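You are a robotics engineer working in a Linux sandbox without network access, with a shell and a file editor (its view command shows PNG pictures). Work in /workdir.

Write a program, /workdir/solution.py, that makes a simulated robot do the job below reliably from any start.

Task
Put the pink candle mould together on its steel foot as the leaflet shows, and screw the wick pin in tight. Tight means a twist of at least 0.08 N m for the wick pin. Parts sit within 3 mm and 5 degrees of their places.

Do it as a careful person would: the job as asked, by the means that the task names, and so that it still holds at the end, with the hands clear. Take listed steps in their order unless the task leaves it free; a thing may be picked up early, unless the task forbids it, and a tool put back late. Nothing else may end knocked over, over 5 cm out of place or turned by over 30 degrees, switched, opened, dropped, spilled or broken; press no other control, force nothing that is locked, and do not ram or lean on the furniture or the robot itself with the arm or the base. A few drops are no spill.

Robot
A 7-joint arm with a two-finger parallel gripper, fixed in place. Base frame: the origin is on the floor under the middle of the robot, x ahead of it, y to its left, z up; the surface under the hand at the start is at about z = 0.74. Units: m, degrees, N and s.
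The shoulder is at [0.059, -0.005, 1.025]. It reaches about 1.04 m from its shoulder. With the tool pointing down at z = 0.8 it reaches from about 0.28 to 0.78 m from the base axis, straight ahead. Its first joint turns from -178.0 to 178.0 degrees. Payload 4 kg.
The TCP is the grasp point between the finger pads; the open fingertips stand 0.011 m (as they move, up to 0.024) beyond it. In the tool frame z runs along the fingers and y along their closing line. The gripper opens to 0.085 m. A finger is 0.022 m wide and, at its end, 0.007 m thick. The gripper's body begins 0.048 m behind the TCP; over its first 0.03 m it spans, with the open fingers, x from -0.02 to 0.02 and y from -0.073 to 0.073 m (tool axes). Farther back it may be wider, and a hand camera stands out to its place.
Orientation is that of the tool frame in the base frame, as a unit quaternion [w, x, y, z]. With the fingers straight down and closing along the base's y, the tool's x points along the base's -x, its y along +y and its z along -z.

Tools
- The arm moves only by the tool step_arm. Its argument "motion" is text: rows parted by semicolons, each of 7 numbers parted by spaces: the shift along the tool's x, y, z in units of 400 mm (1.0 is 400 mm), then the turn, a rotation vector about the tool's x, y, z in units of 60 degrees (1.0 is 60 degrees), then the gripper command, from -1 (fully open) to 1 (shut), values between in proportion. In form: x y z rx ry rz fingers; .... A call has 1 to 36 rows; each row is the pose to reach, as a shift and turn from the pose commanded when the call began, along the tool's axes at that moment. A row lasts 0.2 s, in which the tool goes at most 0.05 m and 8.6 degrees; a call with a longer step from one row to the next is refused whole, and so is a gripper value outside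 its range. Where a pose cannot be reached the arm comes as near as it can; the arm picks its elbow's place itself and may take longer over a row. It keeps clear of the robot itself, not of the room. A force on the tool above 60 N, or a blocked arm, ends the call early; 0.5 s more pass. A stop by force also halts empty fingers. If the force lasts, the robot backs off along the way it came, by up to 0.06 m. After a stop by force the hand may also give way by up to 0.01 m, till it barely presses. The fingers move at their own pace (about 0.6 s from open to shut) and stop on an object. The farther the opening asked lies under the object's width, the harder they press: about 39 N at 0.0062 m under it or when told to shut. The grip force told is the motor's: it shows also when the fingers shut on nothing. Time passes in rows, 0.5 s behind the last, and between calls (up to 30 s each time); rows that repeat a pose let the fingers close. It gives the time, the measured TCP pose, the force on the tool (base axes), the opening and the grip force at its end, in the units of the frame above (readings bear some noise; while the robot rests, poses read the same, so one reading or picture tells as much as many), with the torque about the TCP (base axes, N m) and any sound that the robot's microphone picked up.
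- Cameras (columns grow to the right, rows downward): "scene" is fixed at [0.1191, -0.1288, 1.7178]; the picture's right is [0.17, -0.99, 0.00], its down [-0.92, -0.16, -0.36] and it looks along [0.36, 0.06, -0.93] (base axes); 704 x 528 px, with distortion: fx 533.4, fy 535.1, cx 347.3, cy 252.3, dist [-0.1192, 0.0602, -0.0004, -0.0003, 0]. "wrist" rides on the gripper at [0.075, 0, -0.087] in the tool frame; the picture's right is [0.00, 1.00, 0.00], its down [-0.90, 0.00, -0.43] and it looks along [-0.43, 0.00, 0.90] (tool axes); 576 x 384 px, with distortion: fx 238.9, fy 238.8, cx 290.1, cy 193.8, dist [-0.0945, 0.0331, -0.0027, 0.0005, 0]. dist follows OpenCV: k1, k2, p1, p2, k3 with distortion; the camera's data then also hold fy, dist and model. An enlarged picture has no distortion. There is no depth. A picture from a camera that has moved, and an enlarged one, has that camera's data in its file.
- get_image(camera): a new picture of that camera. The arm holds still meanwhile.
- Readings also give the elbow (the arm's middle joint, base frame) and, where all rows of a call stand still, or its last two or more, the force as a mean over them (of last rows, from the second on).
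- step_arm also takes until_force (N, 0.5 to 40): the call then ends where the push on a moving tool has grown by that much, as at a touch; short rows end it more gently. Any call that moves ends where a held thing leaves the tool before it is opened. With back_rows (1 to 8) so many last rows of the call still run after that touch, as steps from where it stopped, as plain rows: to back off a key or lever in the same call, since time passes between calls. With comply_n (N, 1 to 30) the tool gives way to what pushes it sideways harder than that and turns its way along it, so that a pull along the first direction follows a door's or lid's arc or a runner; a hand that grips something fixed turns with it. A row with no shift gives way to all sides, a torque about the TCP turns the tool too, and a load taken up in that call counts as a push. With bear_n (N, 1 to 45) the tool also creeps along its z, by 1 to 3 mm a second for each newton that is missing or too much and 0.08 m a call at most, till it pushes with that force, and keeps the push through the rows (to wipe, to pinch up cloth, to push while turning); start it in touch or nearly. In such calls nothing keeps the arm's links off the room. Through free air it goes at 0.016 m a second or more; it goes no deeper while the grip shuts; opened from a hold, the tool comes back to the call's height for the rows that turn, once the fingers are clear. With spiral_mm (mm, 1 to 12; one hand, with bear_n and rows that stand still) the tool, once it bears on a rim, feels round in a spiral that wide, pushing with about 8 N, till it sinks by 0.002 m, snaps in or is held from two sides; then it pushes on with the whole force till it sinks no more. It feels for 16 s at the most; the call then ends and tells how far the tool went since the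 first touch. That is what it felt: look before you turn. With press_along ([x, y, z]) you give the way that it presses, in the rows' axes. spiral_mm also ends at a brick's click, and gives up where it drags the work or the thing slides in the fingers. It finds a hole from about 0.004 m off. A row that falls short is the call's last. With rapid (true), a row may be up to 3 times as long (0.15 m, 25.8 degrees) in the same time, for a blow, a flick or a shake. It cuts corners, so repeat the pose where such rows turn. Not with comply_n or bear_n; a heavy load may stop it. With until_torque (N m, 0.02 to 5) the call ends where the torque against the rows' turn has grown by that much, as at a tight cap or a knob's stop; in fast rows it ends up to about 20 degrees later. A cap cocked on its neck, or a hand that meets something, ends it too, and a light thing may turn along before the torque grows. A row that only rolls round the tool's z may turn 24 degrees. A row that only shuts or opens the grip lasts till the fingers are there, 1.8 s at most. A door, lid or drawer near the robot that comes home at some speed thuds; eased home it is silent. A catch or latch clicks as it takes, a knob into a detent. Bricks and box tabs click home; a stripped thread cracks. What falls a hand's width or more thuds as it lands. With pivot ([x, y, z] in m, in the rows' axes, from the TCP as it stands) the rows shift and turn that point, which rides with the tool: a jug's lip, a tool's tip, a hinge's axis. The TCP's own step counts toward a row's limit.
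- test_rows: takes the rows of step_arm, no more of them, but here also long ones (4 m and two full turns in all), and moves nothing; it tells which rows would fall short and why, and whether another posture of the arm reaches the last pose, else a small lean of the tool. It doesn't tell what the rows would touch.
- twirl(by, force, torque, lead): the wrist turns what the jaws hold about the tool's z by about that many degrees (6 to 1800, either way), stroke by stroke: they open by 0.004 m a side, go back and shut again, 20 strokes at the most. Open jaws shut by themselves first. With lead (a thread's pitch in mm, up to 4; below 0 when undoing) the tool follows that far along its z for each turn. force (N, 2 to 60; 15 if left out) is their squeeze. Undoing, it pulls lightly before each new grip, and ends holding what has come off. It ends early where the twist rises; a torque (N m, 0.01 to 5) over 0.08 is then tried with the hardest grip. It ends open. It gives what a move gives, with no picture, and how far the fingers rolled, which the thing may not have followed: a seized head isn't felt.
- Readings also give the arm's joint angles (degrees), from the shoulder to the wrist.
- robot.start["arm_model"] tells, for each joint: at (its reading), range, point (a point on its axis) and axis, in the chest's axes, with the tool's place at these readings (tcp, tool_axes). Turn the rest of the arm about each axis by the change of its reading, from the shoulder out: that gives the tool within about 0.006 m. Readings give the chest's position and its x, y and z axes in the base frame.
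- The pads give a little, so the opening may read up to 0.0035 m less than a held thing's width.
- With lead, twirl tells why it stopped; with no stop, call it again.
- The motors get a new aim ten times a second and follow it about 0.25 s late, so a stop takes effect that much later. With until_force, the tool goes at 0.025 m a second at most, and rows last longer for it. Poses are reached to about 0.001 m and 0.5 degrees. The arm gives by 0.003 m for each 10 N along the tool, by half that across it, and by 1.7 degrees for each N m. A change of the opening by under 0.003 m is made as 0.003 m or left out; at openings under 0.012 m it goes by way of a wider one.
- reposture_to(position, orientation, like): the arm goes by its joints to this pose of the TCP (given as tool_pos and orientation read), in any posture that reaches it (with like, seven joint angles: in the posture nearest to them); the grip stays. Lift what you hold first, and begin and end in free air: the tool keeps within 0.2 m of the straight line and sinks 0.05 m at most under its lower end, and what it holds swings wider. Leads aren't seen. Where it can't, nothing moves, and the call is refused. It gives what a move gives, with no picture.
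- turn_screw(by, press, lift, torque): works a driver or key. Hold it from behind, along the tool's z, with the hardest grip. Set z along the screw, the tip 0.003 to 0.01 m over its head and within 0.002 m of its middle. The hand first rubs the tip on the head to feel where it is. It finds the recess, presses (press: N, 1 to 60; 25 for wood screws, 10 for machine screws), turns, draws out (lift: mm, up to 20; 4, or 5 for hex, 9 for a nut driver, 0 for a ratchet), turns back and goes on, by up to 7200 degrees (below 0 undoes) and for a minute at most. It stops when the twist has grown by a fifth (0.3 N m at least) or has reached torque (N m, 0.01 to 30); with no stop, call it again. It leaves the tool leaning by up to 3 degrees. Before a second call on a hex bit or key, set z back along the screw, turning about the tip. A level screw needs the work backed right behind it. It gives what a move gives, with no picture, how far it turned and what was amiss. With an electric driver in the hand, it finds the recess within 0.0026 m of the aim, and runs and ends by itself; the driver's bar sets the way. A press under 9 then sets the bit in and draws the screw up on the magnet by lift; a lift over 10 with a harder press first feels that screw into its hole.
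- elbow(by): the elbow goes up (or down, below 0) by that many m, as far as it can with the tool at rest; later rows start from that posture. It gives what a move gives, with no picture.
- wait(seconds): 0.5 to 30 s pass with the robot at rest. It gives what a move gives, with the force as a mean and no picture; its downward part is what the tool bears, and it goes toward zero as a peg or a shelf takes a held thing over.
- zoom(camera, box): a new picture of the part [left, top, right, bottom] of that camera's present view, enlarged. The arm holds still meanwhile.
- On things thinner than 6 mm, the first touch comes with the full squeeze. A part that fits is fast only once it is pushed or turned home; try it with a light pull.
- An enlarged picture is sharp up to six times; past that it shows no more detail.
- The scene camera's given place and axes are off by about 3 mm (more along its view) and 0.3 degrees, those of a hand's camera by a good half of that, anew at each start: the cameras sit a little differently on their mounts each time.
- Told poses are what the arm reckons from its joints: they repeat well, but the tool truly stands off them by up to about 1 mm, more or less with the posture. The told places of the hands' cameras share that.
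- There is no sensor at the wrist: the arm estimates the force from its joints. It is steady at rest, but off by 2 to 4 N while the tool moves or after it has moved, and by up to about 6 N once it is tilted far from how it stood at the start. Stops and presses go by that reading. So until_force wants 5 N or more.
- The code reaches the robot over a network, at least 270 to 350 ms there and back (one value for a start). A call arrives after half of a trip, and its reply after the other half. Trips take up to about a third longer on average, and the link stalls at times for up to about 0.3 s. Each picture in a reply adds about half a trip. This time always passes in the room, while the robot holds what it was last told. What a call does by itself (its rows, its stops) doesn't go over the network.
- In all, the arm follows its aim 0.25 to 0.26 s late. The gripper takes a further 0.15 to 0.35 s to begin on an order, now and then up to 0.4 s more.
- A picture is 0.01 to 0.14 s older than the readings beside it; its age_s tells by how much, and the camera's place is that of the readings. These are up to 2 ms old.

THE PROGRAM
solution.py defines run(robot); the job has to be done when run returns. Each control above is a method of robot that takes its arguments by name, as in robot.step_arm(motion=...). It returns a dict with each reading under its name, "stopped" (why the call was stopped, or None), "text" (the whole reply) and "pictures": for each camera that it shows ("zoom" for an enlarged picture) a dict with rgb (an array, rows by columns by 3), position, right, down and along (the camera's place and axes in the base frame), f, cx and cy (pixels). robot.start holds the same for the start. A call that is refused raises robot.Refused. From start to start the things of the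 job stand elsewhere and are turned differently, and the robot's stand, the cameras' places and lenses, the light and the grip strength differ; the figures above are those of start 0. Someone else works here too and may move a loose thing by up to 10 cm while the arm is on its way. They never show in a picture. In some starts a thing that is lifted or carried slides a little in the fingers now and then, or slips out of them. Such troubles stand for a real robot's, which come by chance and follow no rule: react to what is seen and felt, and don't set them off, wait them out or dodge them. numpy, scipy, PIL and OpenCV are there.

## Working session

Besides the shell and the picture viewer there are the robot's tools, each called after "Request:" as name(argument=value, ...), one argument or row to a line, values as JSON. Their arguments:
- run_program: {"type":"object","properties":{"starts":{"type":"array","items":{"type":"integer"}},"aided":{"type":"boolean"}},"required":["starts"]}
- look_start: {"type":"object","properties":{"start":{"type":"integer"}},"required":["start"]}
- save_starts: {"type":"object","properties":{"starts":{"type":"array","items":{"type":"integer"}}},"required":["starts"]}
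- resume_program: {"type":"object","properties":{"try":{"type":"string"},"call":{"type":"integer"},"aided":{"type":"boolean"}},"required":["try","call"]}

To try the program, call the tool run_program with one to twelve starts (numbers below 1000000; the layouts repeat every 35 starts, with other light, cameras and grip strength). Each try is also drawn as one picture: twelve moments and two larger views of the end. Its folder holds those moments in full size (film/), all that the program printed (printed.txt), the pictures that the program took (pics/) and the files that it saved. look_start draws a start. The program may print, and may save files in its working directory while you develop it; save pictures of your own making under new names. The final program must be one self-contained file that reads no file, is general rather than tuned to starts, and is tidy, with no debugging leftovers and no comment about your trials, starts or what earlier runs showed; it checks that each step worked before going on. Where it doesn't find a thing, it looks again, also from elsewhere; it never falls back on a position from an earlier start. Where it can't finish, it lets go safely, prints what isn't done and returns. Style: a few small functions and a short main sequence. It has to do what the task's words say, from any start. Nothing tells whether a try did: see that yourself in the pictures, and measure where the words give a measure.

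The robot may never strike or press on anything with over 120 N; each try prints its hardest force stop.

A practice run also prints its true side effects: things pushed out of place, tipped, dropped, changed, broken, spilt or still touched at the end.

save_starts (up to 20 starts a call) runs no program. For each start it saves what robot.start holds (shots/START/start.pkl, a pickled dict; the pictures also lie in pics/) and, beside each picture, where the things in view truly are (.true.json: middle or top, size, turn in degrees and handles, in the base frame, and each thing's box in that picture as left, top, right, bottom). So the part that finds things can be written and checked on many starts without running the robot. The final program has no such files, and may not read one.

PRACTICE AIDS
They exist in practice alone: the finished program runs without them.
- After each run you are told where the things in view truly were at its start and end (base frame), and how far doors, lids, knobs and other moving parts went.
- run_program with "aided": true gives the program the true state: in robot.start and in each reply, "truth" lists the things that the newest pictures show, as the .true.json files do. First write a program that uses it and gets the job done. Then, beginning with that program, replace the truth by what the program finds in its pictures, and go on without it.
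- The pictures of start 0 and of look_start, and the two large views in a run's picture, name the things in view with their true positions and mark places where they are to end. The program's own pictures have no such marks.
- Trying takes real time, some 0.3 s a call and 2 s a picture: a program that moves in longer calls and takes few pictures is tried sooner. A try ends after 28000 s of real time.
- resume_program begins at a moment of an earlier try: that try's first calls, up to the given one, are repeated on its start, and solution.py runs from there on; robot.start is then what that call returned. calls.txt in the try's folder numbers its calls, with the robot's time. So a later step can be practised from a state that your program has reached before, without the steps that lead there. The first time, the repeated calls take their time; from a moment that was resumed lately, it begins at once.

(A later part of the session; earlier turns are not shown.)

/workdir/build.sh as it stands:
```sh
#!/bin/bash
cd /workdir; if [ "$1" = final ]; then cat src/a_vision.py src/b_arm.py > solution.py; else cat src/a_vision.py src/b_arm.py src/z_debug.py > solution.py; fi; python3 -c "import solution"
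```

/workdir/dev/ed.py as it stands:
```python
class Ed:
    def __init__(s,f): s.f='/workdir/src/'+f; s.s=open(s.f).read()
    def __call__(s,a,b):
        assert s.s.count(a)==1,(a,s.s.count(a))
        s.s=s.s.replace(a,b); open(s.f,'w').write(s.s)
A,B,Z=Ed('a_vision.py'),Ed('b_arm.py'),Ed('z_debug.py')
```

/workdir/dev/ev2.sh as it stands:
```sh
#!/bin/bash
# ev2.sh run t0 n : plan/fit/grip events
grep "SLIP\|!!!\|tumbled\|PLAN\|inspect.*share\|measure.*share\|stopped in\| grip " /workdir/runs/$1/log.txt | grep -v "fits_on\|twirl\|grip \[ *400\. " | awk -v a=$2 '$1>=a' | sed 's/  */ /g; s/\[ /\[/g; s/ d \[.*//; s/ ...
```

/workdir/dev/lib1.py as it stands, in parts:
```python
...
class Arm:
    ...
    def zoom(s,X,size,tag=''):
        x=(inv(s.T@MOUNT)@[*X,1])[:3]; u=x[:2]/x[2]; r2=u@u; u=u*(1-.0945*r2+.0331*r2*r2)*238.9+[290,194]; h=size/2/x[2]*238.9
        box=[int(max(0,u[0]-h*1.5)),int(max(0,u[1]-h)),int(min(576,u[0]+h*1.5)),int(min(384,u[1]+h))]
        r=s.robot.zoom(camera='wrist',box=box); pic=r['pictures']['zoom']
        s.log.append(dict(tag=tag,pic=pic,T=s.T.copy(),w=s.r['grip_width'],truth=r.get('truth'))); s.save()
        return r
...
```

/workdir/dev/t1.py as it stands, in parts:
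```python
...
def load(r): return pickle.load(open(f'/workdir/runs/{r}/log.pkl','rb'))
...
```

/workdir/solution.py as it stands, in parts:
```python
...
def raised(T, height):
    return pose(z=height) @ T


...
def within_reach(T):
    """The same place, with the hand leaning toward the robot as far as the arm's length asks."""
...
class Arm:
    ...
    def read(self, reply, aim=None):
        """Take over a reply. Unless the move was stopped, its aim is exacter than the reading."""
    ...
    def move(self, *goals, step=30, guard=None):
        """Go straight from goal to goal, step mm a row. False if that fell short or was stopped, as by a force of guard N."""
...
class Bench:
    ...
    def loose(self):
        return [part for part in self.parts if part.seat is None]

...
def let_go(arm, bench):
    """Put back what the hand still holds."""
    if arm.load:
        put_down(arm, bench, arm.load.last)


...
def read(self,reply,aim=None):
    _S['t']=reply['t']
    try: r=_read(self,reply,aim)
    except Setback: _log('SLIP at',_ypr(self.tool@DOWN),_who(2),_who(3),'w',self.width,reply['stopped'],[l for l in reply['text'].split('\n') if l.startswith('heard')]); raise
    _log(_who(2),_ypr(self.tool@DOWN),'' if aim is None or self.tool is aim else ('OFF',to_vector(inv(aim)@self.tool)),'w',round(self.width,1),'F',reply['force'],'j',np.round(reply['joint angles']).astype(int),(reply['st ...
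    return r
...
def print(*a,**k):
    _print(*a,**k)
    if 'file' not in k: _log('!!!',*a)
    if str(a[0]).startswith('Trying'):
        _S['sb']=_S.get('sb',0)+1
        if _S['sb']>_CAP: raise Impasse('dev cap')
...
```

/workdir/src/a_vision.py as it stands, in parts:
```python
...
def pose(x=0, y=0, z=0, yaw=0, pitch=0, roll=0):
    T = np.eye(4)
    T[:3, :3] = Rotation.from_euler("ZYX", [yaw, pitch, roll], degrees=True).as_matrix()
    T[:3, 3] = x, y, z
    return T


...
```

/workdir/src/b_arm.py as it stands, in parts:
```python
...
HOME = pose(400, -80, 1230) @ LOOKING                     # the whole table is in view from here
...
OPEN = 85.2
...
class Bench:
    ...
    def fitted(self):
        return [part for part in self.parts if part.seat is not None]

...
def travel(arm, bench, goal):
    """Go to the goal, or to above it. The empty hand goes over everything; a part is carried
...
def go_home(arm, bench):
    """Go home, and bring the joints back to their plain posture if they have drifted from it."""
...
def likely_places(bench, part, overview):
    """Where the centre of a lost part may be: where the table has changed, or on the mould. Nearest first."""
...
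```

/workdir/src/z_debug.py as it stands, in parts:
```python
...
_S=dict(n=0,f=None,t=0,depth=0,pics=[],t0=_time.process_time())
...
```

View /workdir/dev/m.png

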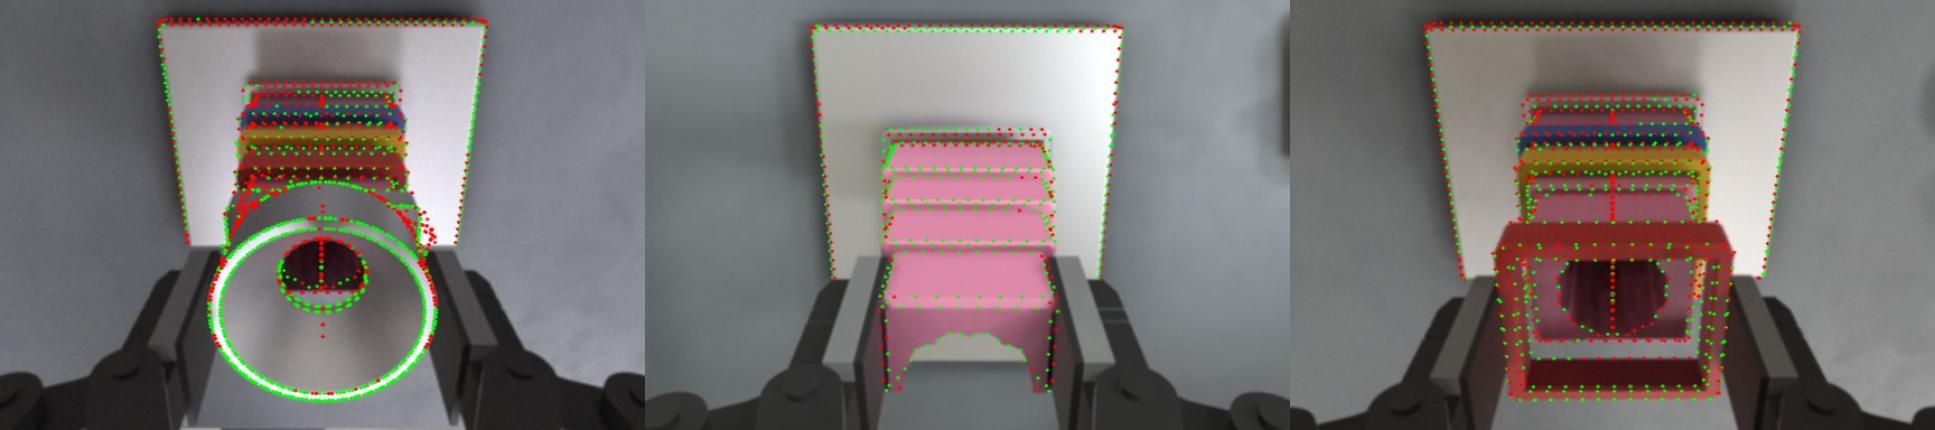

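```bash
cd /workdir/runs; ls 02[247]_start36 | tr '\n' ' '; cd 024_start36; python3 -c "
import cv2,numpy as np,glob
fs=['pics/000_scene.png','pics/000_wrist.png',sorted(glob.glob('pics/*zoom.png'))[1]]
ims=[cv2.imread(f) for f in fs]
ims=[cv2.resize(i,(int(400*i.shape[1]/i.shape[0]),400),interpolation=cv2.INTER_AREA) for i in ims]
cv2.imwrite('/workdir/dev/m.png',np.hstack(ims))"
```

```text
022_start36: calls.txt film film.png log.txt pics pics.pkl printed.txt solution.py v001.jpg  024_start36: calls.txt film film.png log.txt pics pics.pkl printed.txt solution.py v001.jpg v002.jpg v003.jpg v004.jpg v005.jpg v006.jpg v007.jpg v008.jpg  027_start36: calls.txt film film.png pics printed.txt solution.py 
```

View /workdir/dev/m.png

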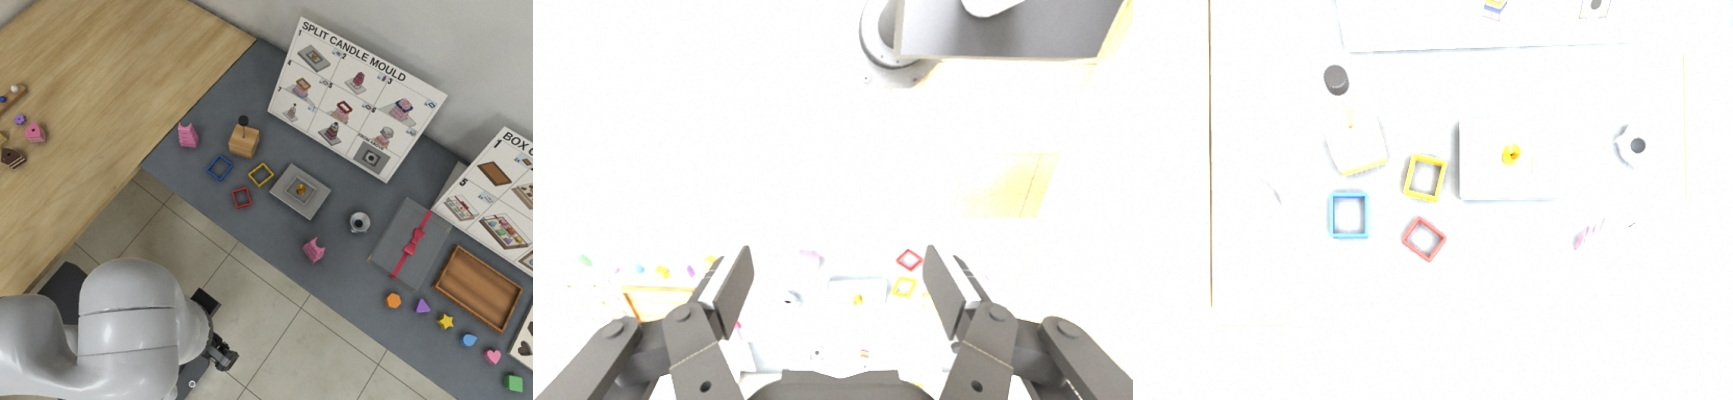

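```bash
cd /workdir && cat > dev/e.py <<'EOF'
from ed import *
Z("_FAULT=1; _CAP=14; _NEAR=1","_FAULT=0.4; _CAP=14; _NEAR=0")
Z("if c==1 and _S['bench'].fitted() and rng.random()<_FAULT","if c==1 and rng.random()<_FAULT*(1+('red' in arm.load.name))")
Z("_SEED,_RANGE,_WHICH=5,(18,36),('half',)","_SEED,_RANGE,_WHICH=6,(15,260),('half','band','funnel','pin')")
EOF
cd dev && python3 e.py && cd .. && ./build.sh && echo ok
```

```text
ok
```

Request:
run_program(
  starts=[108],
)

```text
start 108: the program ran to its end; ended at 1994 s after 520 calls; force stops 0; side effects: none; picture: runs/038_start108/film.png
truly, at the start (base frame, m): pink mould half middle [0.661, -0.15, 0.786], turned -45.0 degrees; pink mould half middle [0.693, 0.152, 0.786], turned 42.0 degrees; blue mould band middle [0.542, 0.15, 0.746], turned 0.0 degrees; yellow mould band middle [0.457, -0.234, 0.746], turned -9.0 degrees; red mould band middle [0.457, 0.138, 0.746], turned 136.0 degrees; mould funnel middle [0.482, -0.055, 0.754], turned -120.0 degrees; wick pin middle [0.539, 0.245, 0.82], turned 25.0 degrees; orange hexagon wax melt middle [0.503, -0.35, 0.751], turned -73.0 degrees; purple triangle wax melt middle [0.536, -0.418, 0.751], turned -50.0 degrees; clear ribboned lid middle [0.66, -0.312, 0.767], turned 1.0 degrees; yellow star wax melt middle [0.54, -0.491, 0.751], turned -112.0 degrees
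truly, at the end (base frame, m): pink mould half middle [0.608, 0.03, 0.802], turned 90.0 degrees; pink mould half middle [0.608, 0.001, 0.802], turned -90.0 degrees; blue mould band middle [0.608, 0.016, 0.792], turned -90.0 degrees; yellow mould band middle [0.608, 0.016, 0.812], turned 90.0 degrees; red mould band middle [0.609, 0.016, 0.832], turned 90.0 degrees; mould funnel middle [0.609, 0.016, 0.854], turned -90.0 degrees; wick pin middle [0.608, 0.015, 0.827], turned 78.0 degrees; steel mould foot middle [0.608, 0.015, 0.757], turned -90.0 degrees; leaflet middle [0.871, 0.01, 0.873], turned -86.0 degrees; pin stand middle [0.538, 0.246, 0.767], turned -65.0 degrees; clear ribboned lid middle [0.661, -0.313, 0.767], turned 1.0 degrees; orange hexagon wax melt middle [0.503, -0.35, 0.751], turned -73.0 degrees
Trying again: the mould half slipped out of the fingers.
Trying again: the mould half slipped out of the fingers.
Trying again: the blue band slipped out of the fingers.
Trying again: the red band slipped out of the fingers.
Trying again: the funnel slipped out of the fingers.
Trying again: the wick pin slipped out of the fingers.
The mould is together and the wick pin is tight.
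```

```bash
cd /workdir && grep -n "^_FAULT\|^_SEED" solution.py
```

```text
1238:_FAULT=0.4; _CAP=14; _NEAR=0
1273:_SEED,_RANGE,_WHICH=6,(15,260),('half','band','funnel','pin')
```

Request:
run_program(
  starts=[109,110,111,112,113,114],
)

```text
start 109: the program ran to its end; ended at 1110 s after 295 calls; force stops 0; side effects: none; picture: runs/039_start109/film.png
truly, at the start (base frame, m): pink mould half middle [0.709, -0.278, 0.786], turned 92.0 degrees; pink mould half middle [0.59, 0.025, 0.786], turned 34.0 degrees; blue mould band middle [0.482, -0.01, 0.746], turned -64.0 degrees; yellow mould band middle [0.726, -0.173, 0.746], turned 89.0 degrees; red mould band middle [0.699, 0.012, 0.746], turned 170.0 degrees; mould funnel middle [0.475, -0.301, 0.754], turned 127.0 degrees; wick pin middle [0.56, 0.119, 0.82], turned -14.0 degrees; orange hexagon wax melt middle [0.503, -0.5, 0.751], turned -73.0 degrees; purple triangle wax melt middle [0.536, -0.568, 0.751], turned -50.0 degrees
truly, at the end (base frame, m): pink mould half middle [0.61, -0.12, 0.802], turned 89.0 degrees; pink mould half middle [0.609, -0.149, 0.802], turned -91.0 degrees; blue mould band middle [0.61, -0.135, 0.792], turned -91.0 degrees; yellow mould band middle [0.61, -0.135, 0.812], turned 89.0 degrees; red mould band middle [0.61, -0.135, 0.832], turned 89.0 degrees; mould funnel middle [0.61, -0.134, 0.854], turned 89.0 degrees; wick pin middle [0.609, -0.135, 0.828], turned -69.0 degrees; steel mould foot middle [0.609, -0.135, 0.757], turned -91.0 degrees; leaflet middle [0.87, -0.129, 0.873], turned -90.0 degrees; pin stand middle [0.56, 0.121, 0.767], turned -104.0 degrees; clear ribboned lid middle [0.66, -0.462, 0.767], turned 1.0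 degrees; orange hexagon wax melt middle [0.503, -0.5, 0.751], turned -73.0 degrees
Trying again: the blue band is not where it was.
Trying again: the red band slipped out of the fingers.
Trying again: the funnel slipped out of the fingers.
Trying again: the wick pin slipped out of the fingers.
The mould is together and the wick pin is tight.

start 110: the program ran to its end; ended at 1295 s after 343 calls; force stops 0; side effects: none; picture: runs/039_start110/film.png
truly, at the start (base frame, m): pink mould half middle [0.579, 0.053, 0.786], turned 111.0 degrees; pink mould half middle [0.763, -0.171, 0.786], turned 5.0 degrees; blue mould band middle [0.55, 0.144, 0.746], turned -127.0 degrees; yellow mould band middle [0.506, -0.135, 0.746], turned 101.0 degrees; red mould band middle [0.49, 0.05, 0.746], turned 23.0 degrees; mould funnel middle [0.578, -0.229, 0.754], turned -31.0 degrees; wick pin middle [0.7, 0.139, 0.82], turned -5.0 degrees; pin stand middle [0.7, 0.141, 0.767], turned -95.0 degrees
truly, at the end (base frame, m): pink mould half middle [0.658, -0.099, 0.802], turned -90.0 degrees; pink mould half middle [0.658, -0.07, 0.802], turned 90.0 degrees; blue mould band middle [0.658, -0.085, 0.792], turned 90.0 degrees; yellow mould band middle [0.658, -0.085, 0.812], turned 90.0 degrees; red mould band middle [0.658, -0.085, 0.832], turned -90.0 degrees; mould funnel middle [0.658, -0.085, 0.854], turned -90.0 degrees; wick pin middle [0.658, -0.085, 0.828], turned -24.0 degrees; steel mould foot middle [0.658, -0.085, 0.757], turned -90.0 degrees; leaflet middle [0.912, -0.092, 0.873], turned -89.0 degrees; pin stand middle [0.7, 0.141, 0.767], turned -95.0 degrees; clear ribboned lid middle [0.71, -0.412, 0.767], turned 1.0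 degrees; orange hexagon wax melt middle [0.553, -0.45, 0.751], turned -73.0 degrees
Trying again: the mould half slipped out of the fingers.
Trying again: the mould half slipped out of the fingers.
Trying again: the blue band slipped out of the fingers.
Trying again: the yellow band slipped out of the fingers.
Trying again: the red band slipped out of the fingers.
The mould is together and the wick pin is tight.

start 111: the program ran to its end; ended at 3745 s after 749 calls; force stops 0; side effects: sm yellow on the floor; picture: runs/039_start111/film.png
truly, at the start (base frame, m): pink mould half middle [0.52, 0.005, 0.786], turned -6.0 degrees; pink mould half middle [0.719, 0.158, 0.786], turned -155.0 degrees; blue mould band middle [0.461, 0.148, 0.746], turned -24.0 degrees; yellow mould band middle [0.526, -0.231, 0.746], turned -70.0 degrees; red mould band middle [0.724, 0.039, 0.746], turned 6.0 degrees; mould funnel middle [0.719, -0.097, 0.754], turned -133.0 degrees; wick pin middle [0.56, 0.177, 0.82], turned -13.0 degrees; steel mould foot middle [0.608, -0.085, 0.757], turned -90.0 degrees; pin stand middle [0.56, 0.179, 0.767], turned -103.0 degrees
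truly, at the end (base frame, m): pink mould half middle [0.609, -0.099, 0.802], turned -90.0 degrees; pink mould half middle [0.609, -0.07, 0.802], turned 90.0 degrees; blue mould band middle [0.609, -0.084, 0.792], turned -90.0 degrees; red mould band middle [0.724, 0.039, 0.746], turned 6.0 degrees; mould funnel middle [0.719, -0.097, 0.754], turned -133.0 degrees; wick pin middle [0.56, 0.177, 0.82], turned -13.0 degrees; leaflet middle [0.882, -0.085, 0.873], turned -90.0 degrees; pin stand middle [0.56, 0.179, 0.767], turned -103.0 degrees; steel mould foot middle [0.608, -0.085, 0.757], turned -90.0 degrees
Trying again: the mould half slipped out of the fingers.
Trying again: the mould half does not go onto its seat.
Trying again: the blue band slipped out of the fingers.
Trying again: the yellow band slipped out of the fingers.
Trying again: the arm was stopped on its way.
Trying again: the arm was stopped on its way.
Trying again: the arm was stopped on its way.
Trying again: the arm was stopped on its way.
Trying again: the arm was stopped on its way.
Trying again: the arm was stopped on its way.
Trying again: the arm was stopped on its way.
Trying again: the arm was stopped on its way.
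Trying again: the arm was stopped on its way.
Trying again: the arm was stopped on its way.
Trying again: the arm was stopped on its way.
Stopped: dev cap. Not done: fitting the yellow band, fitting the red band, fitting the funnel, fitting the wick pin, tightening the wick pin.

start 112: the program ran to its end; ended at 1023 s after 278 calls; force stops 0; side effects: none; picture: runs/039_start112/film.png
truly, at the start (base frame, m): pink mould half middle [0.731, -0.202, 0.786], turned 136.0 degrees; pink mould half middle [0.7, 0.034, 0.786], turned -103.0 degrees; blue mould band middle [0.567, -0.054, 0.746], turned 118.0 degrees; yellow mould band middle [0.59, -0.195, 0.746], turned -144.0 degrees; red mould band middle [0.772, 0.123, 0.746], turned 112.0 degrees; mould funnel middle [0.586, -0.297, 0.754], turned -72.0 degrees; wick pin middle [0.631, 0.115, 0.82], turned 4.0 degrees
truly, at the end (base frame, m): pink mould half middle [0.708, -0.1, 0.802], turned -90.0 degrees; pink mould half middle [0.707, -0.071, 0.802], turned 90.0 degrees; blue mould band middle [0.707, -0.086, 0.792], turned 90.0 degrees; yellow mould band middle [0.707, -0.085, 0.812], turned -90.0 degrees; red mould band middle [0.707, -0.085, 0.832], turned 90.0 degrees; mould funnel middle [0.708, -0.085, 0.854], turned -90.0 degrees; wick pin middle [0.708, -0.085, 0.828], turned -31.0 degrees; steel mould foot middle [0.708, -0.085, 0.757], turned -90.0 degrees; leaflet middle [0.975, -0.104, 0.873], turned -88.0 degrees; pin stand middle [0.63, 0.117, 0.767], turned -86.0 degrees; clear ribboned lid middle [0.76, -0.412, 0.767], turned 1.0 degrees; orange hexagon wax melt middle [0.603, -0.45, 0.751], turned -73.0 degrees
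Trying again: the mould half slipped out of the fingers.
Trying again: the yellow band is not where it was.
Trying again: the red band slipped out of the fingers.
The mould is together and the wick pin is tight.

start 113: the program ran to its end; ended at 816 s after 218 calls; force stops 0; side effects: none; picture: runs/039_start113/film.png
truly, at the start (base frame, m): pink mould half middle [0.814, -0.298, 0.786], turned 174.0 degrees; pink mould half middle [0.587, -0.255, 0.786], turned -58.0 degrees; blue mould band middle [0.566, 0.002, 0.746], turned -107.0 degrees; yellow mould band middle [0.672, -0.285, 0.746], turned 176.0 degrees; red mould band middle [0.52, -0.165, 0.746], turned -68.0 degrees; mould funnel middle [0.514, -0.378, 0.754], turned 103.0 degrees; wick pin middle [0.661, 0.139, 0.82], turned 1.0 degrees
truly, at the end (base frame, m): pink mould half middle [0.658, -0.12, 0.802], turned 90.0 degrees; pink mould half middle [0.658, -0.149, 0.802], turned -90.0 degrees; blue mould band middle [0.658, -0.135, 0.792], turned -90.0 degrees; yellow mould band middle [0.658, -0.135, 0.812], turned 90.0 degrees; red mould band middle [0.658, -0.135, 0.832], turned -90.0 degrees; mould funnel middle [0.658, -0.134, 0.854], turned 90.0 degrees; wick pin middle [0.658, -0.135, 0.828], turned -32.0 degrees; steel mould foot middle [0.658, -0.135, 0.757], turned -90.0 degrees; leaflet middle [0.851, -0.034, 0.873], turned -83.0 degrees; pin stand middle [0.66, 0.141, 0.767], turned -89.0 degrees; clear ribboned lid middle [0.71, -0.462, 0.767], turned 1.0 degrees; orange hexagon wax melt middle [0.553, -0.5, 0.751], turned -73.0 degrees
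Trying again: the yellow band slipped out of the fingers.
Trying again: the funnel slipped out of the fingers.
The mould is together and the wick pin is tight.

start 114: the program ran to its end; ended at 814 s after 234 calls; force stops 0; side effects: none; picture: runs/039_start114/film.png
truly, at the start (base frame, m): pink mould half middle [0.758, -0.085, 0.786], turned 39.0 degrees; pink mould half middle [0.675, 0.01, 0.786], turned -20.0 degrees; blue mould band middle [0.518, 0.083, 0.746], turned 44.0 degrees; yellow mould band middle [0.543, -0.189, 0.746], turned -110.0 degrees; red mould band middle [0.522, -0.086, 0.746], turned 167.0 degrees; mould funnel middle [0.558, -0.324, 0.754], turned 152.0 degrees; wick pin middle [0.638, 0.106, 0.82], turned 25.0 degrees; pin stand middle [0.636, 0.107, 0.767], turned -65.0 degrees
truly, at the end (base frame, m): pink mould half middle [0.658, -0.121, 0.802], turned 90.0 degrees; pink mould half middle [0.658, -0.15, 0.802], turned -90.0 degrees; blue mould band middle [0.658, -0.136, 0.792], turned -91.0 degrees; yellow mould band middle [0.658, -0.136, 0.812], turned -90.0 degrees; red mould band middle [0.658, -0.136, 0.832], turned -90.0 degrees; mould funnel middle [0.658, -0.136, 0.854], turned 90.0 degrees; wick pin middle [0.658, -0.135, 0.828], turned 3.0 degrees; steel mould foot middle [0.658, -0.135, 0.757], turned -90.0 degrees; leaflet middle [0.914, -0.107, 0.873], turned -90.0 degrees; pin stand middle [0.636, 0.107, 0.767], turned -65.0 degrees; clear ribboned lid middle [0.71, -0.462, 0.767], turned 1.0 degrees; orange hexagon wax melt middle [0.553, -0.5, 0.751], turned -73.0 degrees
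Trying again: the yellow band slipped out of the fingers.
Trying again: the red band slipped out of the fingers.
Trying again: the wick pin slipped out of the fingers.
The mould is together and the wick pin is tight.
```

```bash
cd /workdir && dev/ev2.sh 039_start111 0 200 | grep -n "SLIP\|!!!\|PLAN\|find" | cut -c1-150 | head -50; T=$(grep "stopped on its way" runs/039_start111/log.txt | head -1 | awk '{print int($1)}'); awk -v a=$T '$1>=a-12 && $1<=a+25' runs/039_start111/log.txt | sed 's/  */ /g' | cut -c1-230 | head -20
```

```text
1: 24 PLAN mould half at [504 6 740 -6 0 0 ] grasp [12 0 94 0 0 0 ] 35 lean 0 0 seat 4.0s
4: 44 SLIP at [559 -73 883 -45 0 0 ] travel set_in w 47 INJECTED: left the tool []
5: 44 !!! the mould half slipped out of the fingers.
6: 61  v013 find 485 pink share 0.03 [574 -40 821 60 -15 -86]
7: 99  v016 find 485 pink share 0.64 [478 -13 752 136 -89 -164]
8: 132 PLAN mould half at [515 -32 741 136 -89 -164] grasp [27 0 28 180 -50 0 ] 50 lean 41 50 ('table' ([546 80 739  -90  0  0 ])) 2.5s
12: 188  v021 find 485 pink share 0.84 [546 68 780 -89 0 0]
13: 221 PLAN mould half at [546 80 740 -89 0 0 ] grasp [12 0 94 0 0 0 ] 35 lean 0 0 seat 3.7s
20: 264 PLAN mould half at [729 164 740 -155 0 0] grasp [12 0 94 180 0 0 ] 35 lean 0 0 seat 3.8s
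27: 314 !!! the mould half does not go onto its seat.
29: 346  v035 find 485 pink share 0.85 [720 158 781 -155 0 0]
30: 380 PLAN mould half at [731 163 740 -155 0 0 ] grasp [12 0 94 180 0 0 ] 35 lean 0 0 seat 3.8s
37: 424 PLAN blue band at [459 148 739 155 0 0 ] grasp [0 0 20 -90 0 0 ] 62 lean 0 0 seat 4.8s
40: 450 SLIP at [513 1 809 25 0 0] travel set_in w 73.89999999999999 INJECTED: left the tool []
41: 450 !!! the blue band slipped out of the fingers.
42: 468  v045 find 332 blue share 0.70 [501 17 746 -60 0 0]
43: 502 PLAN blue band at [501 17 740 -60 0 0 ] grasp [0 0 20 90 0 0 ] 62 lean 0 0 seat 4.5s
52: 562 PLAN yellow band at [524 -230 739 110 0 0 ] grasp [0 0 22 -90 0 0] 57 lean 0 0 seat 4.2s
55: 589 SLIP at [597 -89 884 1 0 0 ] travel set_in w 69 INJECTED: left the tool []
56: 589 !!! the yellow band slipped out of the fingers.
57: 606  v056 find 292 yellow share 0.00 [622 -81 818 94 75 23]
58: 644  v059 find 292 yellow share 0.01 [609 -78 889 43 -43 70]
59: 687  v063 find 292 yellow share 0.00 [603 -87 818 -113 34 88]
60: 727  v066 find 292 yellow share 0.01 [613 -71 898 43 -38 74]
61: 768  v069 find 292 yellow share 0.28 [564 164 747 166 -1 -3]
62: 802 !!! the arm was stopped on its way.
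63: 824  v073 find 292 yellow share 0.01 [597 -77 835 16 15 76]
64: 863  v076 find 292 yellow share 0.00 [617 -86 845 175 -49 66 ]
65: 907  v080 find 292 yellow share 0.00 [614 -81 827 146 36 67 ]
66: 947  v083 find 292 yellow share 0.01 [620 -94 872 173 -49 69]
67: 989  v086 find 292 yellow share 0.32 [564 163 752 -13 0 34]
68:1022 !!! the arm was stopped on its way.
69:1046  v090 find 292 yellow share 0.01 [611 -90 818 39 -45 68]
70:1083  v093 find 292 yellow share 0.01 [608 -90 863 164 -48 74]
71:1127  v097 find 292 yellow share 0.00 [613 -90 818 6 44 68]
72:1167  v100 find 292 yellow share 0.01 [607 -97 871 -163 54 65]
73:1208  v103 find 292 yellow share 0.33 [569 167 747 76 -22 0]
74:1240 !!! the arm was stopped on its way.
75:1261  v107 find 292 yellow share 0.00 [603 -80 818 -59 -58 69 ]
76:1301  v110 find 292 yellow share 0.01 [607 -75 898 -76 30 81]
77:1341  v114 find 292 yellow share 0.00 [618 -87 827 -74 75 6]
78:1379  v117 find 292 yellow share 0.00 [643 -56 845 -5 -5 -5 ]
79:1421  v120 find 292 yellow share 0.32 [552 167 751 -13 0 19]
80:1459  v123 find 292 yellow share 0.00 [963 146 739 -5 -5 -5 ]
81:1500  v127 find 292 yellow share 0.00 [611 -80 818 144 41 69]
82:1538  v130 find 292 yellow share 0.01 [629 -69 863 -77 73 -24]
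83:1579  v133 find 292 yellow share 0.27 [566 163 746 -13 -2 32]
84:1619  v136 find 292 yellow share 0.37 [565 165 741 166 0 -18]
85:1651 !!! the arm was stopped on its way.
86:1672  v140 find 292 yellow share 0.01 [614 -90 818 19 49 67]
 802.0 travel [ 781. 176.6 1055.7 -0.1 -25. 0. ] ('OFF', array([-80.4, 51.9, -67.9, -3.4, -13.5, -1.5])) w 85.1 F [-1.5, -0.1, -0.2] j [176 -61 96 42 81 88 -38] 
 802.0 !!! Trying again: the arm was stopped on its way.
 806.6 travel [ 400. -80. 1230. 0. -25. -0.] w 85.1 F [-1.5, 1.6, -2.0] j [ 93 -41 40 89 47 102 -38] 
 811.6 survey [ 399.4 -80. 1229.8 0.3 -25. -0.3] w 85.1 F [1.2, 0.6, 0.3] j [ 1 -12 16 88 -3 79 15] 
 812.8 travel [ 400. -80. 1230. 0. -25. -0.] w 85.1 F [1.1, -0.5, -0.6] j [ 1 -12 16 88 -3 80 14] 
 814.0 travel [ 400. -80. 1230. 0. -25. -0.] w 85.1 F [1.1, -0.5, -0.6] j [ 1 -12 16 88 -3 80 14] 
 814.0 refine v072 is_there 2270 brass share 0.63 [607.8 -84.2 739.9 89.7 0. 0. ] d [ 0.4 -0. -0.1 0. 0. -0.2]
 814.0 refine v072 is_there 295 wood share 0.68 [558.5 179. 739.9 76.6 -0. 0. ] d [-0.2 -0.2 -0. -0. -0. -0.1]
 814.0 refine v072 is_there 264 red share 0.80 [722.8 39.2 739.9 6.2 0. -0. ] d [ 0.5 -0. 0. 0. -0. 0.2]
 814.0 refine v072 is_there 707 steel share 0.73 [717.4 -96.6 740.1 46.3 -0. -0. ] d [ 0.4 -0.3 0. -0. -0. -0.2]
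 814.0 places yellow band [608. -85. 827.] [608. -85. 872.]
 818.1 travel [ 567.8 25.4 1117. 0. -25. -0. ] w 85.1 F [1.1, 0.5, 0.5] j [ 8 9 6 89 1 57 -3] 
 821.7 travel [ 407.8 -84.6 1117. 0. -25. -0. ] w 85.1 F [0.5, 1.7, -1.8] j [ -1 -12 16 109 -5 59 20] 
 824.7 travel [ 567.8 -194.6 1117. 0. -25. -0. ] w 85.1 F [0.8, -0.2, -0.7] j [-10 16 25 81 -22 64 39] 
 824.7 locate_tumbled v073 find 292 yellow share 0.01 [597.9 -77.7 835.5 16.3 15.8 76.8] d [-5.2 5.1 12.8 18.5 98.8 10.7]
```

```bash
cd /workdir && awk '$1>=670 && $1<=803' runs/039_start111/log.txt | grep -v "refine" | sed 's/  */ /g; s/ w 85.1 F \[[^]]*\]//' | cut -c1-170; awk '$1>=285 && $1<=315' runs/039_start111/log.txt | sed 's/  */ /g' | cut -c1-190
```

```text
 677.3 travel [ 470. -230. 1200. 0. -25. -0.] j [ 15 11 70 78 -30 83 53] 
 677.3 places yellow band [608. -85. 827.] [608. -85. 872.] [562. 157. 766.] [926. 119. 766.]
 680.9 travel [ 567.8 25.4 1117. 0. -25. -0. ] j [ 53 13 63 90 -17 59 12] 
 683.7 travel [ 407.8 -84.6 1117. 0. -25. -0. ] j [ 52 -24 48 110 21 62 -8] 
 687.3 travel [ 567.8 -194.6 1117. 0. -25. -0. ] j [105 -28 107 82 25 64 4] 
 687.3 locate_tumbled v063 find 292 yellow share 0.00 [ 603. -87.2 818.4 -113.7 34.9 88.7] d [ -1.7 -10. -0.2 32.2 -20.8 -63.5]
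 721.1 travel [ 567.8 25.4 1162. 0. -25. -0. ] j [128 -17 108 83 24 68 -20] 
 724.2 travel [ 407.8 -84.6 1162. -0. -25. -0. ] j [102 17 146 101 -27 76 46] 
 727.2 travel [ 567.8 -194.6 1162. 0. -25. -0. ] j [116 -20 129 74 8 70 17] 
 727.2 locate_tumbled v066 find 292 yellow share 0.01 [613.4 -71.9 898.3 43.3 -38.2 74.2] d [-0.9 28.5 8.3 71. 94.4 53.9]
 761.8 travel [ 521.8 267.4 1056. 0. -25. -0. ] j [175 -26 118 91 48 66 -68] 
 765.0 travel [ 361.8 157.4 1056. -0. -25. -0. ] j [115 -21 52 120 43 67 -78] 
 768.6 travel [ 521.8 47.4 1056. 0. -25. -0. ] j [121 -34 80 106 54 66 -54] 
 768.6 locate_tumbled v069 find 292 yellow share 0.28 [564.6 164.3 747.3 166.9 -1.8 -3.6] d [ -12.3 -10.6 -11.8 -60.5 -43.9 -115.1]
 802.0 travel [ 781. 176.6 1055.7 -0.1 -25. 0. ] ('OFF', array([-80.4, 51.9, -67.9, -3.4, -13.5, -1.5])) j [176 -61 96 42 81 88 -38] 
 802.0 !!! Trying again: the arm was stopped on its way.
 288.3 travel [608.7 -55.8 882.2 -89.8 -0.1 0.1] ('OFF', array([ 1.8, -1.9, -0.3, 0.1, 0.1, -0.1])) w 34.8 F [0.3, 1.6, -1.8] j [ 3 41 16 78 -12 62 -75] 
 288.3 locate v030 sight_foot 1453 share 0.64 [607.4 -85.9 740. 90.1 0. 0. ] d [ 0.6 -0.6 -0. 0. 0. 0. ]
 288.3 locate v030 measure 485 pink share 0.78 [ 609.2 -53.7 880.8 -89.8 -0.4 -179.9] d [-1.1 -0.1 1.3 0.1 0.2 0. ]
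 290.6 set_in [607.2 -70.5 882.1 -89.9 0.2 -0.1] w 34.8 F [-1.8, 2.8, -2.1] j [ 1 41 16 78 -12 62 -73] 
 291.7 set_in [607.2 -70.5 873.3 -89.9 0.2 -0.1] w 34.8 F [-2.4, 1.8, -0.8] j [ 1 42 16 79 -12 61 -73] 
 291.7 locate v031 sight_foot 1453 share 0.68 [607.4 -85.8 740. 90.3 0. 0. ] d [ 0.1 -0. -0. 0. 0. 0.2]
 291.7 locate v031 measure 485 pink share 0.76 [606.6 -70.5 873.2 -89.7 0.1 179.9] d [-0.1 0.1 0.1 0.1 0.4 -0. ]
 293.9 set_in [607.3 -74.3 873.4 -89.7 0.6 -0.1] w 34.8 F [-0.6, 0.4, -1.0] j [ 1 42 16 78 -12 61 -72] 
 296.3 set_in [607.3 -74.8 856.7 -89.7 0.5 -0.2] ('OFF', array([ 0.5, -0. , -4.3, -0. , 0.1, -0. ])) w 34.8 F [-3.6, -0.7, 5.5] j [ 0 43 16 79 -13 59 -72] 
 297.9 set_in [607. -73.8 869. -89.6 0.5 -0.2] ('OFF', array([-0.4, 0.3, 4.4, -0. , 0.1, -0.1])) w 34.8 F [-2.6, 2.4, -0.9] j [ 1 42 16 79 -13 61 -72] 
 298.9 set_in [607.3 -70.5 873.4 -89.7 0.6 -0.1] w 34.8 F [-0.7, 0.0, -1.2] j [ 1 42 16 78 -13 61 -73] 
 299.9 set_in [607.3 -70.5 873.4 -89.7 0.6 -0.1] w 34.8 F [-0.9, -0.1, -1.6] j [ 1 42 16 78 -13 61 -73] 
 299.9 locate v032 sight_foot 1453 share 0.67 [607.4 -86. 740. 90.3 0. 0. ] d [-0.1 -0. -0. 0. 0. -0. ]
 299.9 locate v032 measure 485 pink share 0.70 [607.9 -70.6 873.4 -89.5 0.4 179.8] d [ 0. -0. -0. -0. 0. -0.2]
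 302.1 set_in [607.3 -74.4 873.4 -89.9 0.7 -0.1] w 34.8 F [-1.8, 1.3, -2.2] j [ 0 42 16 79 -13 61 -72] 
 304.4 set_in [607.1 -75. 856.5 -90.2 0.8 0.2] ('OFF', array([ 0.5, 0.2, -4.1, 0.3, -0.2, 0.2])) w 34.8 F [-4.7, 1.0, 5.7] j [ 0 43 16 80 -13 59 -72] 
 306.0 set_in [607.4 -73.5 869.1 -90.2 1. -0.3] ('OFF', array([-0.9, -0.1, 4.3, -0.2, -0.3, 0.3])) w 34.8 F [-2.4, 2.1, -1.7] j [ 0 43 16 78 -13 61 -72] 
 307.0 set_in [607.3 -70.7 873.4 -89.9 0.7 -0.1] w 34.8 F [-1.1, 1.8, -4.0] j [ 1 42 16 79 -12 61 -73] 
 308.0 set_in [607.3 -70.7 873.4 -89.9 0.7 -0.1] w 34.8 F [-1.2, 1.8, -3.9] j [ 1 42 16 79 -12 61 -73] 
 308.0 locate v033 sight_foot 1453 share 0.69 [607.3 -85.9 740. 90.2 0. 0. ] d [ 0. 0.1 -0. 0. 0. -0.1]
 308.0 locate v033 measure 485 pink share 0.73 [606.9 -70.8 873.8 -89.6 0.5 179.9] d [ 0.1 0. -0.1 0.1 -0.2 -0.1]
 310.2 set_in [607.3 -74.3 873.2 -90.1 0.5 -0.2] w 34.8 F [-3.4, 1.7, -1.7] j [ 0 42 16 79 -13 61 -72] 
 312.6 set_in [607.5 -74.6 856.5 -89.8 0.6 -0.1] ('OFF', array([ 0.3, -0.2, -4.3, 0.1, -0.1, -0.2])) w 34.8 F [-5.3, 2.1, 7.5] j [ 1 43 16 79 -13 59 -72] 
 314.1 set_in [607.2 -73.9 868.9 -89.8 0.6 0. ] ('OFF', array([-0.3, 0.1, 4.3, 0.2, -0.2, -0.2])) w 34.8 F [-0.6, 2.0, -3.3] j [ 1 42 16 79 -13 61 -72] 
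 314.1 !!! Trying again: the mould half does not go onto its seat.
```

```bash
cd /workdir && cat > dev/e.py <<'EOF'
from ed import *
B('''    for place in likely_places(bench, part, overview):
        pictures = []
''','''    for place in likely_places(bench, part, overview):
        pictures = []
        go_home(arm, bench)
''')
B('''    go_home(arm, bench)
    arm.opening = OPEN
    for n, shift in enumerate([(0, 0, 0), (70, -150, -30), (70, 140, -30), (160, 0, -30)]):
        travel(arm, bench, pose(*shift) @ HOME)
''','''    for n, shift in enumerate([(0, 0, 0), (70, -150, -30), (70, 140, -30), (160, 0, -30)]):
        go_home(arm, bench)
        arm.opening = OPEN
        travel(arm, bench, pose(*shift) @ HOME)
''')
Z("_FAULT=0.4;","_FAULT=0;")
EOF
cd dev && python3 e.py && cd .. && ./build.sh && echo ok
```

```text
ok
```

Request:
run_program(
  starts=[115],
)

```text
start 115: the program ran to its end; ended at 759 s after 216 calls; force stops 0; side effects: none; picture: runs/040_start115/film.png
truly, at the start (base frame, m): pink mould half middle [0.738, -0.244, 0.786], turned -70.0 degrees; pink mould half middle [0.576, 0.075, 0.786], turned 117.0 degrees; blue mould band middle [0.461, 0.104, 0.746], turned 139.0 degrees; yellow mould band middle [0.609, -0.226, 0.746], turned 76.0 degrees; red mould band middle [0.477, 0.01, 0.746], turned 80.0 degrees; mould funnel middle [0.489, -0.188, 0.754], turned 22.0 degrees; wick pin middle [0.621, 0.17, 0.82], turned 32.0 degrees; steel mould foot middle [0.608, -0.035, 0.757], turned -90.0 degrees; pin stand middle [0.62, 0.171, 0.767], turned -58.0 degrees
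truly, at the end (base frame, m): pink mould half middle [0.608, -0.021, 0.802], turned 91.0 degrees; pink mould half middle [0.608, -0.049, 0.802], turned -89.0 degrees; blue mould band middle [0.608, -0.035, 0.792], turned 91.0 degrees; yellow mould band middle [0.608, -0.035, 0.812], turned 91.0 degrees; red mould band middle [0.608, -0.034, 0.832], turned 91.0 degrees; mould funnel middle [0.608, -0.035, 0.854], turned 90.0 degrees; wick pin middle [0.608, -0.035, 0.828], turned 30.0 degrees; steel mould foot middle [0.608, -0.035, 0.757], turned -90.0 degrees; pin stand middle [0.62, 0.171, 0.767], turned -58.0 degrees; leaflet middle [0.867, 0.008, 0.873], turned -91.0 degrees; clear ribboned lid middle [0.66, -0.362, 0.767], turned 1.0 degrees; orange hexagon wax melt middle [0.503, -0.4, 0.751], turned -73.0 degrees
Trying again: the yellow band is not where it was.
Trying again: the fingers missed the yellow band.
The mould is together and the wick pin is tight.
```

```bash
cd /workdir && dev/ev2.sh 040_start115 0 200 | grep "yellow\|!!!\|pick" | cut -c1-170; T=$(grep "fingers missed" runs/040_start115/log.txt | head -1 | awk '{print int($1)}'); awk -v a=$T '$1>=a-14 && $1<=a+1' runs/040_start115/log.txt | sed 's/  */ /g' | cut -c1-230 | head -20
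```

```text
 181 PLAN yellow band at [611 -224 740 76 0 0 ] grasp [0 0 22 -90 0 0] 57 lean 0 0 seat 3.8s
 195 locate v026 inspect 292 yellow share 0.05 [622 -232 740 79 0 0 ]
 195 !!! the yellow band is not where it was.
 213  v028 find 292 yellow share 0.21 [624 -249 747 97 0 0]
 253  v031 find 292 yellow share 0.67 [669 -243 746 -82 0 0]
 286 PLAN yellow band at [669 -243 740 -82 0 0 ] grasp [0 0 22 90 0 0] 57 lean 0 0 seat 3.9s
 300 locate v034 inspect 292 yellow share 0.86 [668 -243 740 -82 0 0 ]
 304 pick [667 -243 786 7 0 0] ('OFF' ([-1 0 -24 0 0 0 ])) w 70  the force on the tool changed by as much as was asked; the commanded pose n
 305 !!! the fingers missed the yellow band.
 324  v036 find 292 yellow share 0.65 [669 -243 746 -82 0 0 ]
 357 PLAN yellow band at [669 -243 740 -82 0 0 ] grasp [0 0 23 0 0 0 ] 49 lean 0 0 seat 3.8s
 371 locate v039 inspect 292 yellow share 0.80 [668 -243 740 -82 0 0 ]
 384 locate v040 measure 292 yellow share 0.77 [608 -35 887 -89 0 -179]
 388 locate v041 measure 292 yellow share 0.73 [608 -34 875 -90 0 179]
 398 locate v042 inspect 292 yellow share 0.75 [608 -35 806 -89 -1 0]
 756 !!! The mould is together and the wick pin is tight.
 295.7 travel [ 669.5 -243.2 916. 7.9 0. -0. ] w 70.7 F [-0.5, 0.6, 2.3] j [-25 56 -9 42 7 83 26] 
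 300.9 fit [ 669.5 -243.2 807. 7.9 0. -0. ] w 70.7 F [-0.1, 0.6, 2.0] j [-25 61 -8 52 8 68 26] 
 300.9 locate v034 inspect 292 yellow share 0.86 [ 668.4 -243.7 740.3 -82.2 0. -0. ] d [ 0.4 -1.1 0.3 -0. 0. -0.1]
 302.6 pick [ 668.4 -243.7 807. 7.8 0. -0. ] w 70.7 F [0.3, 0.4, 0.6] j [-25 60 -8 52 8 68 26] 
 304.8 pick [ 667.3 -243.7 786.3 7.8 -0.2 0.1] ('OFF', array([ -1.1, -0.2, -24.3, 0.1, 0.2, 0. ])) w 70.7 F [1.0, -0.6, 1.3] j [-25 62 -8 53 8 65 26] stopped in row 6: the force on the tool changed by as much as was asked; the com
 305.8 grip [ 667.3 -243.7 786.3 7.8 -0.2 0.1] w 70.7 F [0.8, -0.7, 1.2] j [-25 62 -8 53 8 65 26] 
 305.8 !!! Trying again: the fingers missed the yellow band.
```

```bash
cd /workdir && cat > dev/e.py <<'EOF'
from ed import *
B('''        print(f"Stopped: {impasse}. Not done:", *[f"fitting the {part.name}," for part in bench.loose()], "tightening the wick pin.")
        for _ in range(3):
            with contextlib.suppress(Setback, robot.Refused):
                let_go(arm, bench)
    arm.move(within_reach(raised(arm.tool, 80)), step=15)''','''        undone = [f"fitting the {part.name}" for part in bench.loose()] + ["tightening the wick pin"]
        print(f"Stopped: {impasse}. Not done: {', '.join(undone)}.")
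    stand_clear(arm, bench)''')
B('''def assemble(arm, bench):''','''def stand_clear(arm, bench):
    """End with an empty hand, well above the work."""
    for _ in range(3):
        with contextlib.suppress(Setback, arm.robot.Refused):
            let_go(arm, bench)
            return arm.move(within_reach(raised(arm.tool, 80)), step=15)


# ---------------------------------------------------------------- the job

def assemble(arm, bench):''')
EOF
cd dev && python3 e.py && cd .. && ./build.sh final && wc -l solution.py && awk 'length>125 {print NR": "$0}' solution.py; python3 - <<'EOF'
import ast,re,collections
s=open('/workdir/solution.py').read(); t=ast.parse(s)
names=[n.name for n in ast.walk(t) if isinstance(n,(ast.FunctionDef,ast.ClassDef))]+[x.id for n in t.body if isinstance(n,ast.Assign) for tg in n.targets for x in ast.walk(tg) if isinstance(x,ast.Name)]
print('once:',[n for n in set(names) if len(re.findall(r'\b'+n+r'\b',s))<2])
print(sorted([(n.end_lineno-n.lineno+1,n.name) for n in ast.walk(t) if isinstance(n,ast.FunctionDef)])[-8:])
EOF
```

```text
1169 solution.py
157:         + ring(rectangle(34, 30, 16), rectangle(34, 30, 23.8), rectangle(31.5, 27.5, 24), rectangle(29.5, 25.5, 22), rectangle(29.5, 25.5, 16)))
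159: FUNNEL = (ring(rectangle(25, 21, 0, 1.5), rectangle(25, 21, 10, 1.5), rectangle(22.3, 18.3, 8, 0.3), rectangle(22.8, 18.8, 0, 0.3))
165: LEAFLET = (block(rectangle(2, 211, 0), rectangle(2, 211, 303)) + dots(151, 211, 2).at(pose(z=151, pitch=-90))).at(pose(2, pitch=29))
246:         return norm(self.image - np.clip(self.image, cv2.erode(then, np.ones((5, 5))), cv2.dilate(then, np.ones((5, 5)))), axis=2) > 0.04
368:         blurred = cv2.GaussianBlur(np.minimum(picture.hsv[..., 2], np.quantile(picture.hsv[..., 2], 0.3)), (0, 0), 5 * picture.scale(place))
494:         return [pose(*start[:3, 3] + k * shift, yaw=k * turn) @ facing @ from_vector(k * tilt) for k in np.arange(1, n + 1) / n]
501:         """Go straight from goal to goal, step mm a row. False if that fell short or was stopped, as by a force of guard N."""
646:         pinches = [((0, 0, z), yaw, width) for z, width in ((133, 25), (104, 4), (78, 4), (42, 4)) for yaw in range(0, 360, 20)]
703:         return sum((thing.shape.at(thing.pose) for thing in self.things() if thing.pose is not None and thing not in left_out), Shape())
708:         return min(points[:, 2].min() - TABLE, *[shape.clearance(apply(inv(T), points)) for T, shape in broad if T is not None])
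768:         places = min(ways, key=lambda way: 30 * bench.outside(way).sum() + norm(np.diff(way, axis=0, prepend=[start[:3, 3]]), axis=1)
828:     places = [np.array([x, y, TABLE + 26]) for x, y in spots(overview, mask, TABLE + 20, 0, part.size, bench.foot.pose[:2, 3])]
829:     places += [apply(raised(bench.foot.pose @ bench.free_seats(part)[0], z), part.centre) for z in range(15, min(part.entry + 20, 70), 45)]
839:     return [refine(pictures, part.shape, bench.foot.pose @ seat, (1, 1, 1, 1, 1, 1), part.colour) for seat in bench.free_seats(part)[:2]]
864:     """Give up the pose of what is no longer there, among the standing things and the fitted parts that could be knocked off."""
897:             if thing.pose is None and (thing is bench.foot or bench.foot.pose is not None) and (thing.last is None or thing not in bench.parts):
956:     """A cost for the hand coming close to the obstacles, the table or the wall behind it, at that pose and on its way there."""
961:     return 3 * max(0, 6 - gap) + 150 * max(0, 1 - min(gap, bench.headroom(apply(tool, hand(width).points)))) + 3 * max(0, behind)
965:     """(Cost, pose) for the ways to set the part down, upright or else on its side, by how well it can be taken from there."""
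966:     righting = [(grasp, width) for grasp, width, fits in part.grasps() if lean(grasp) < 56 and (fits or part is not bench.pin)]
967:     lies = [(350, pose(pitch=90) @ pose(yaw=spin)) for spin in range(0, 360, 90)] + [(100, np.eye(4))] * (part is not bench.pin)
974:             yield cost + 2 * bench.outside(apply(T, part.shape.points)).max() + min(extra + crowding(bench, tool, width + 14, obstacles) for extra, tool, width in ways[:6]), T
979:     seats = [(strain(bench.foot.pose @ seat @ grasp, part.entry), seat, bench.foot.pose @ seat) for seat in bench.free_seats(part) if fits]
996:     rests, with_part, due = list(resting_places(bench, part, obstacles)), obstacles + part.shape.at(part.pose), bench.is_due(part)
1006:         if arm.can_follow(within_reach(part.pose @ grasp @ pose(z=-45)), part.pose @ grasp, raised(T @ grasp, part.entry * (seat is not None)), T @ grasp):
1048:     guesses = [arm.tool @ pose(z=12 + slid, pitch=pitch) @ pose(z=-12) for slid in (5, 0, 10) for pitch in np.arange(-12, 13, 1.5)]
once: ['__add__', 'run']
[(19, 'hunt'), (19, 'travel'), (20, 'inspect'), (22, 'fit'), (23, 'search'), (23, 'set_in'), (25, 'survey'), (26, 'slide')]
```

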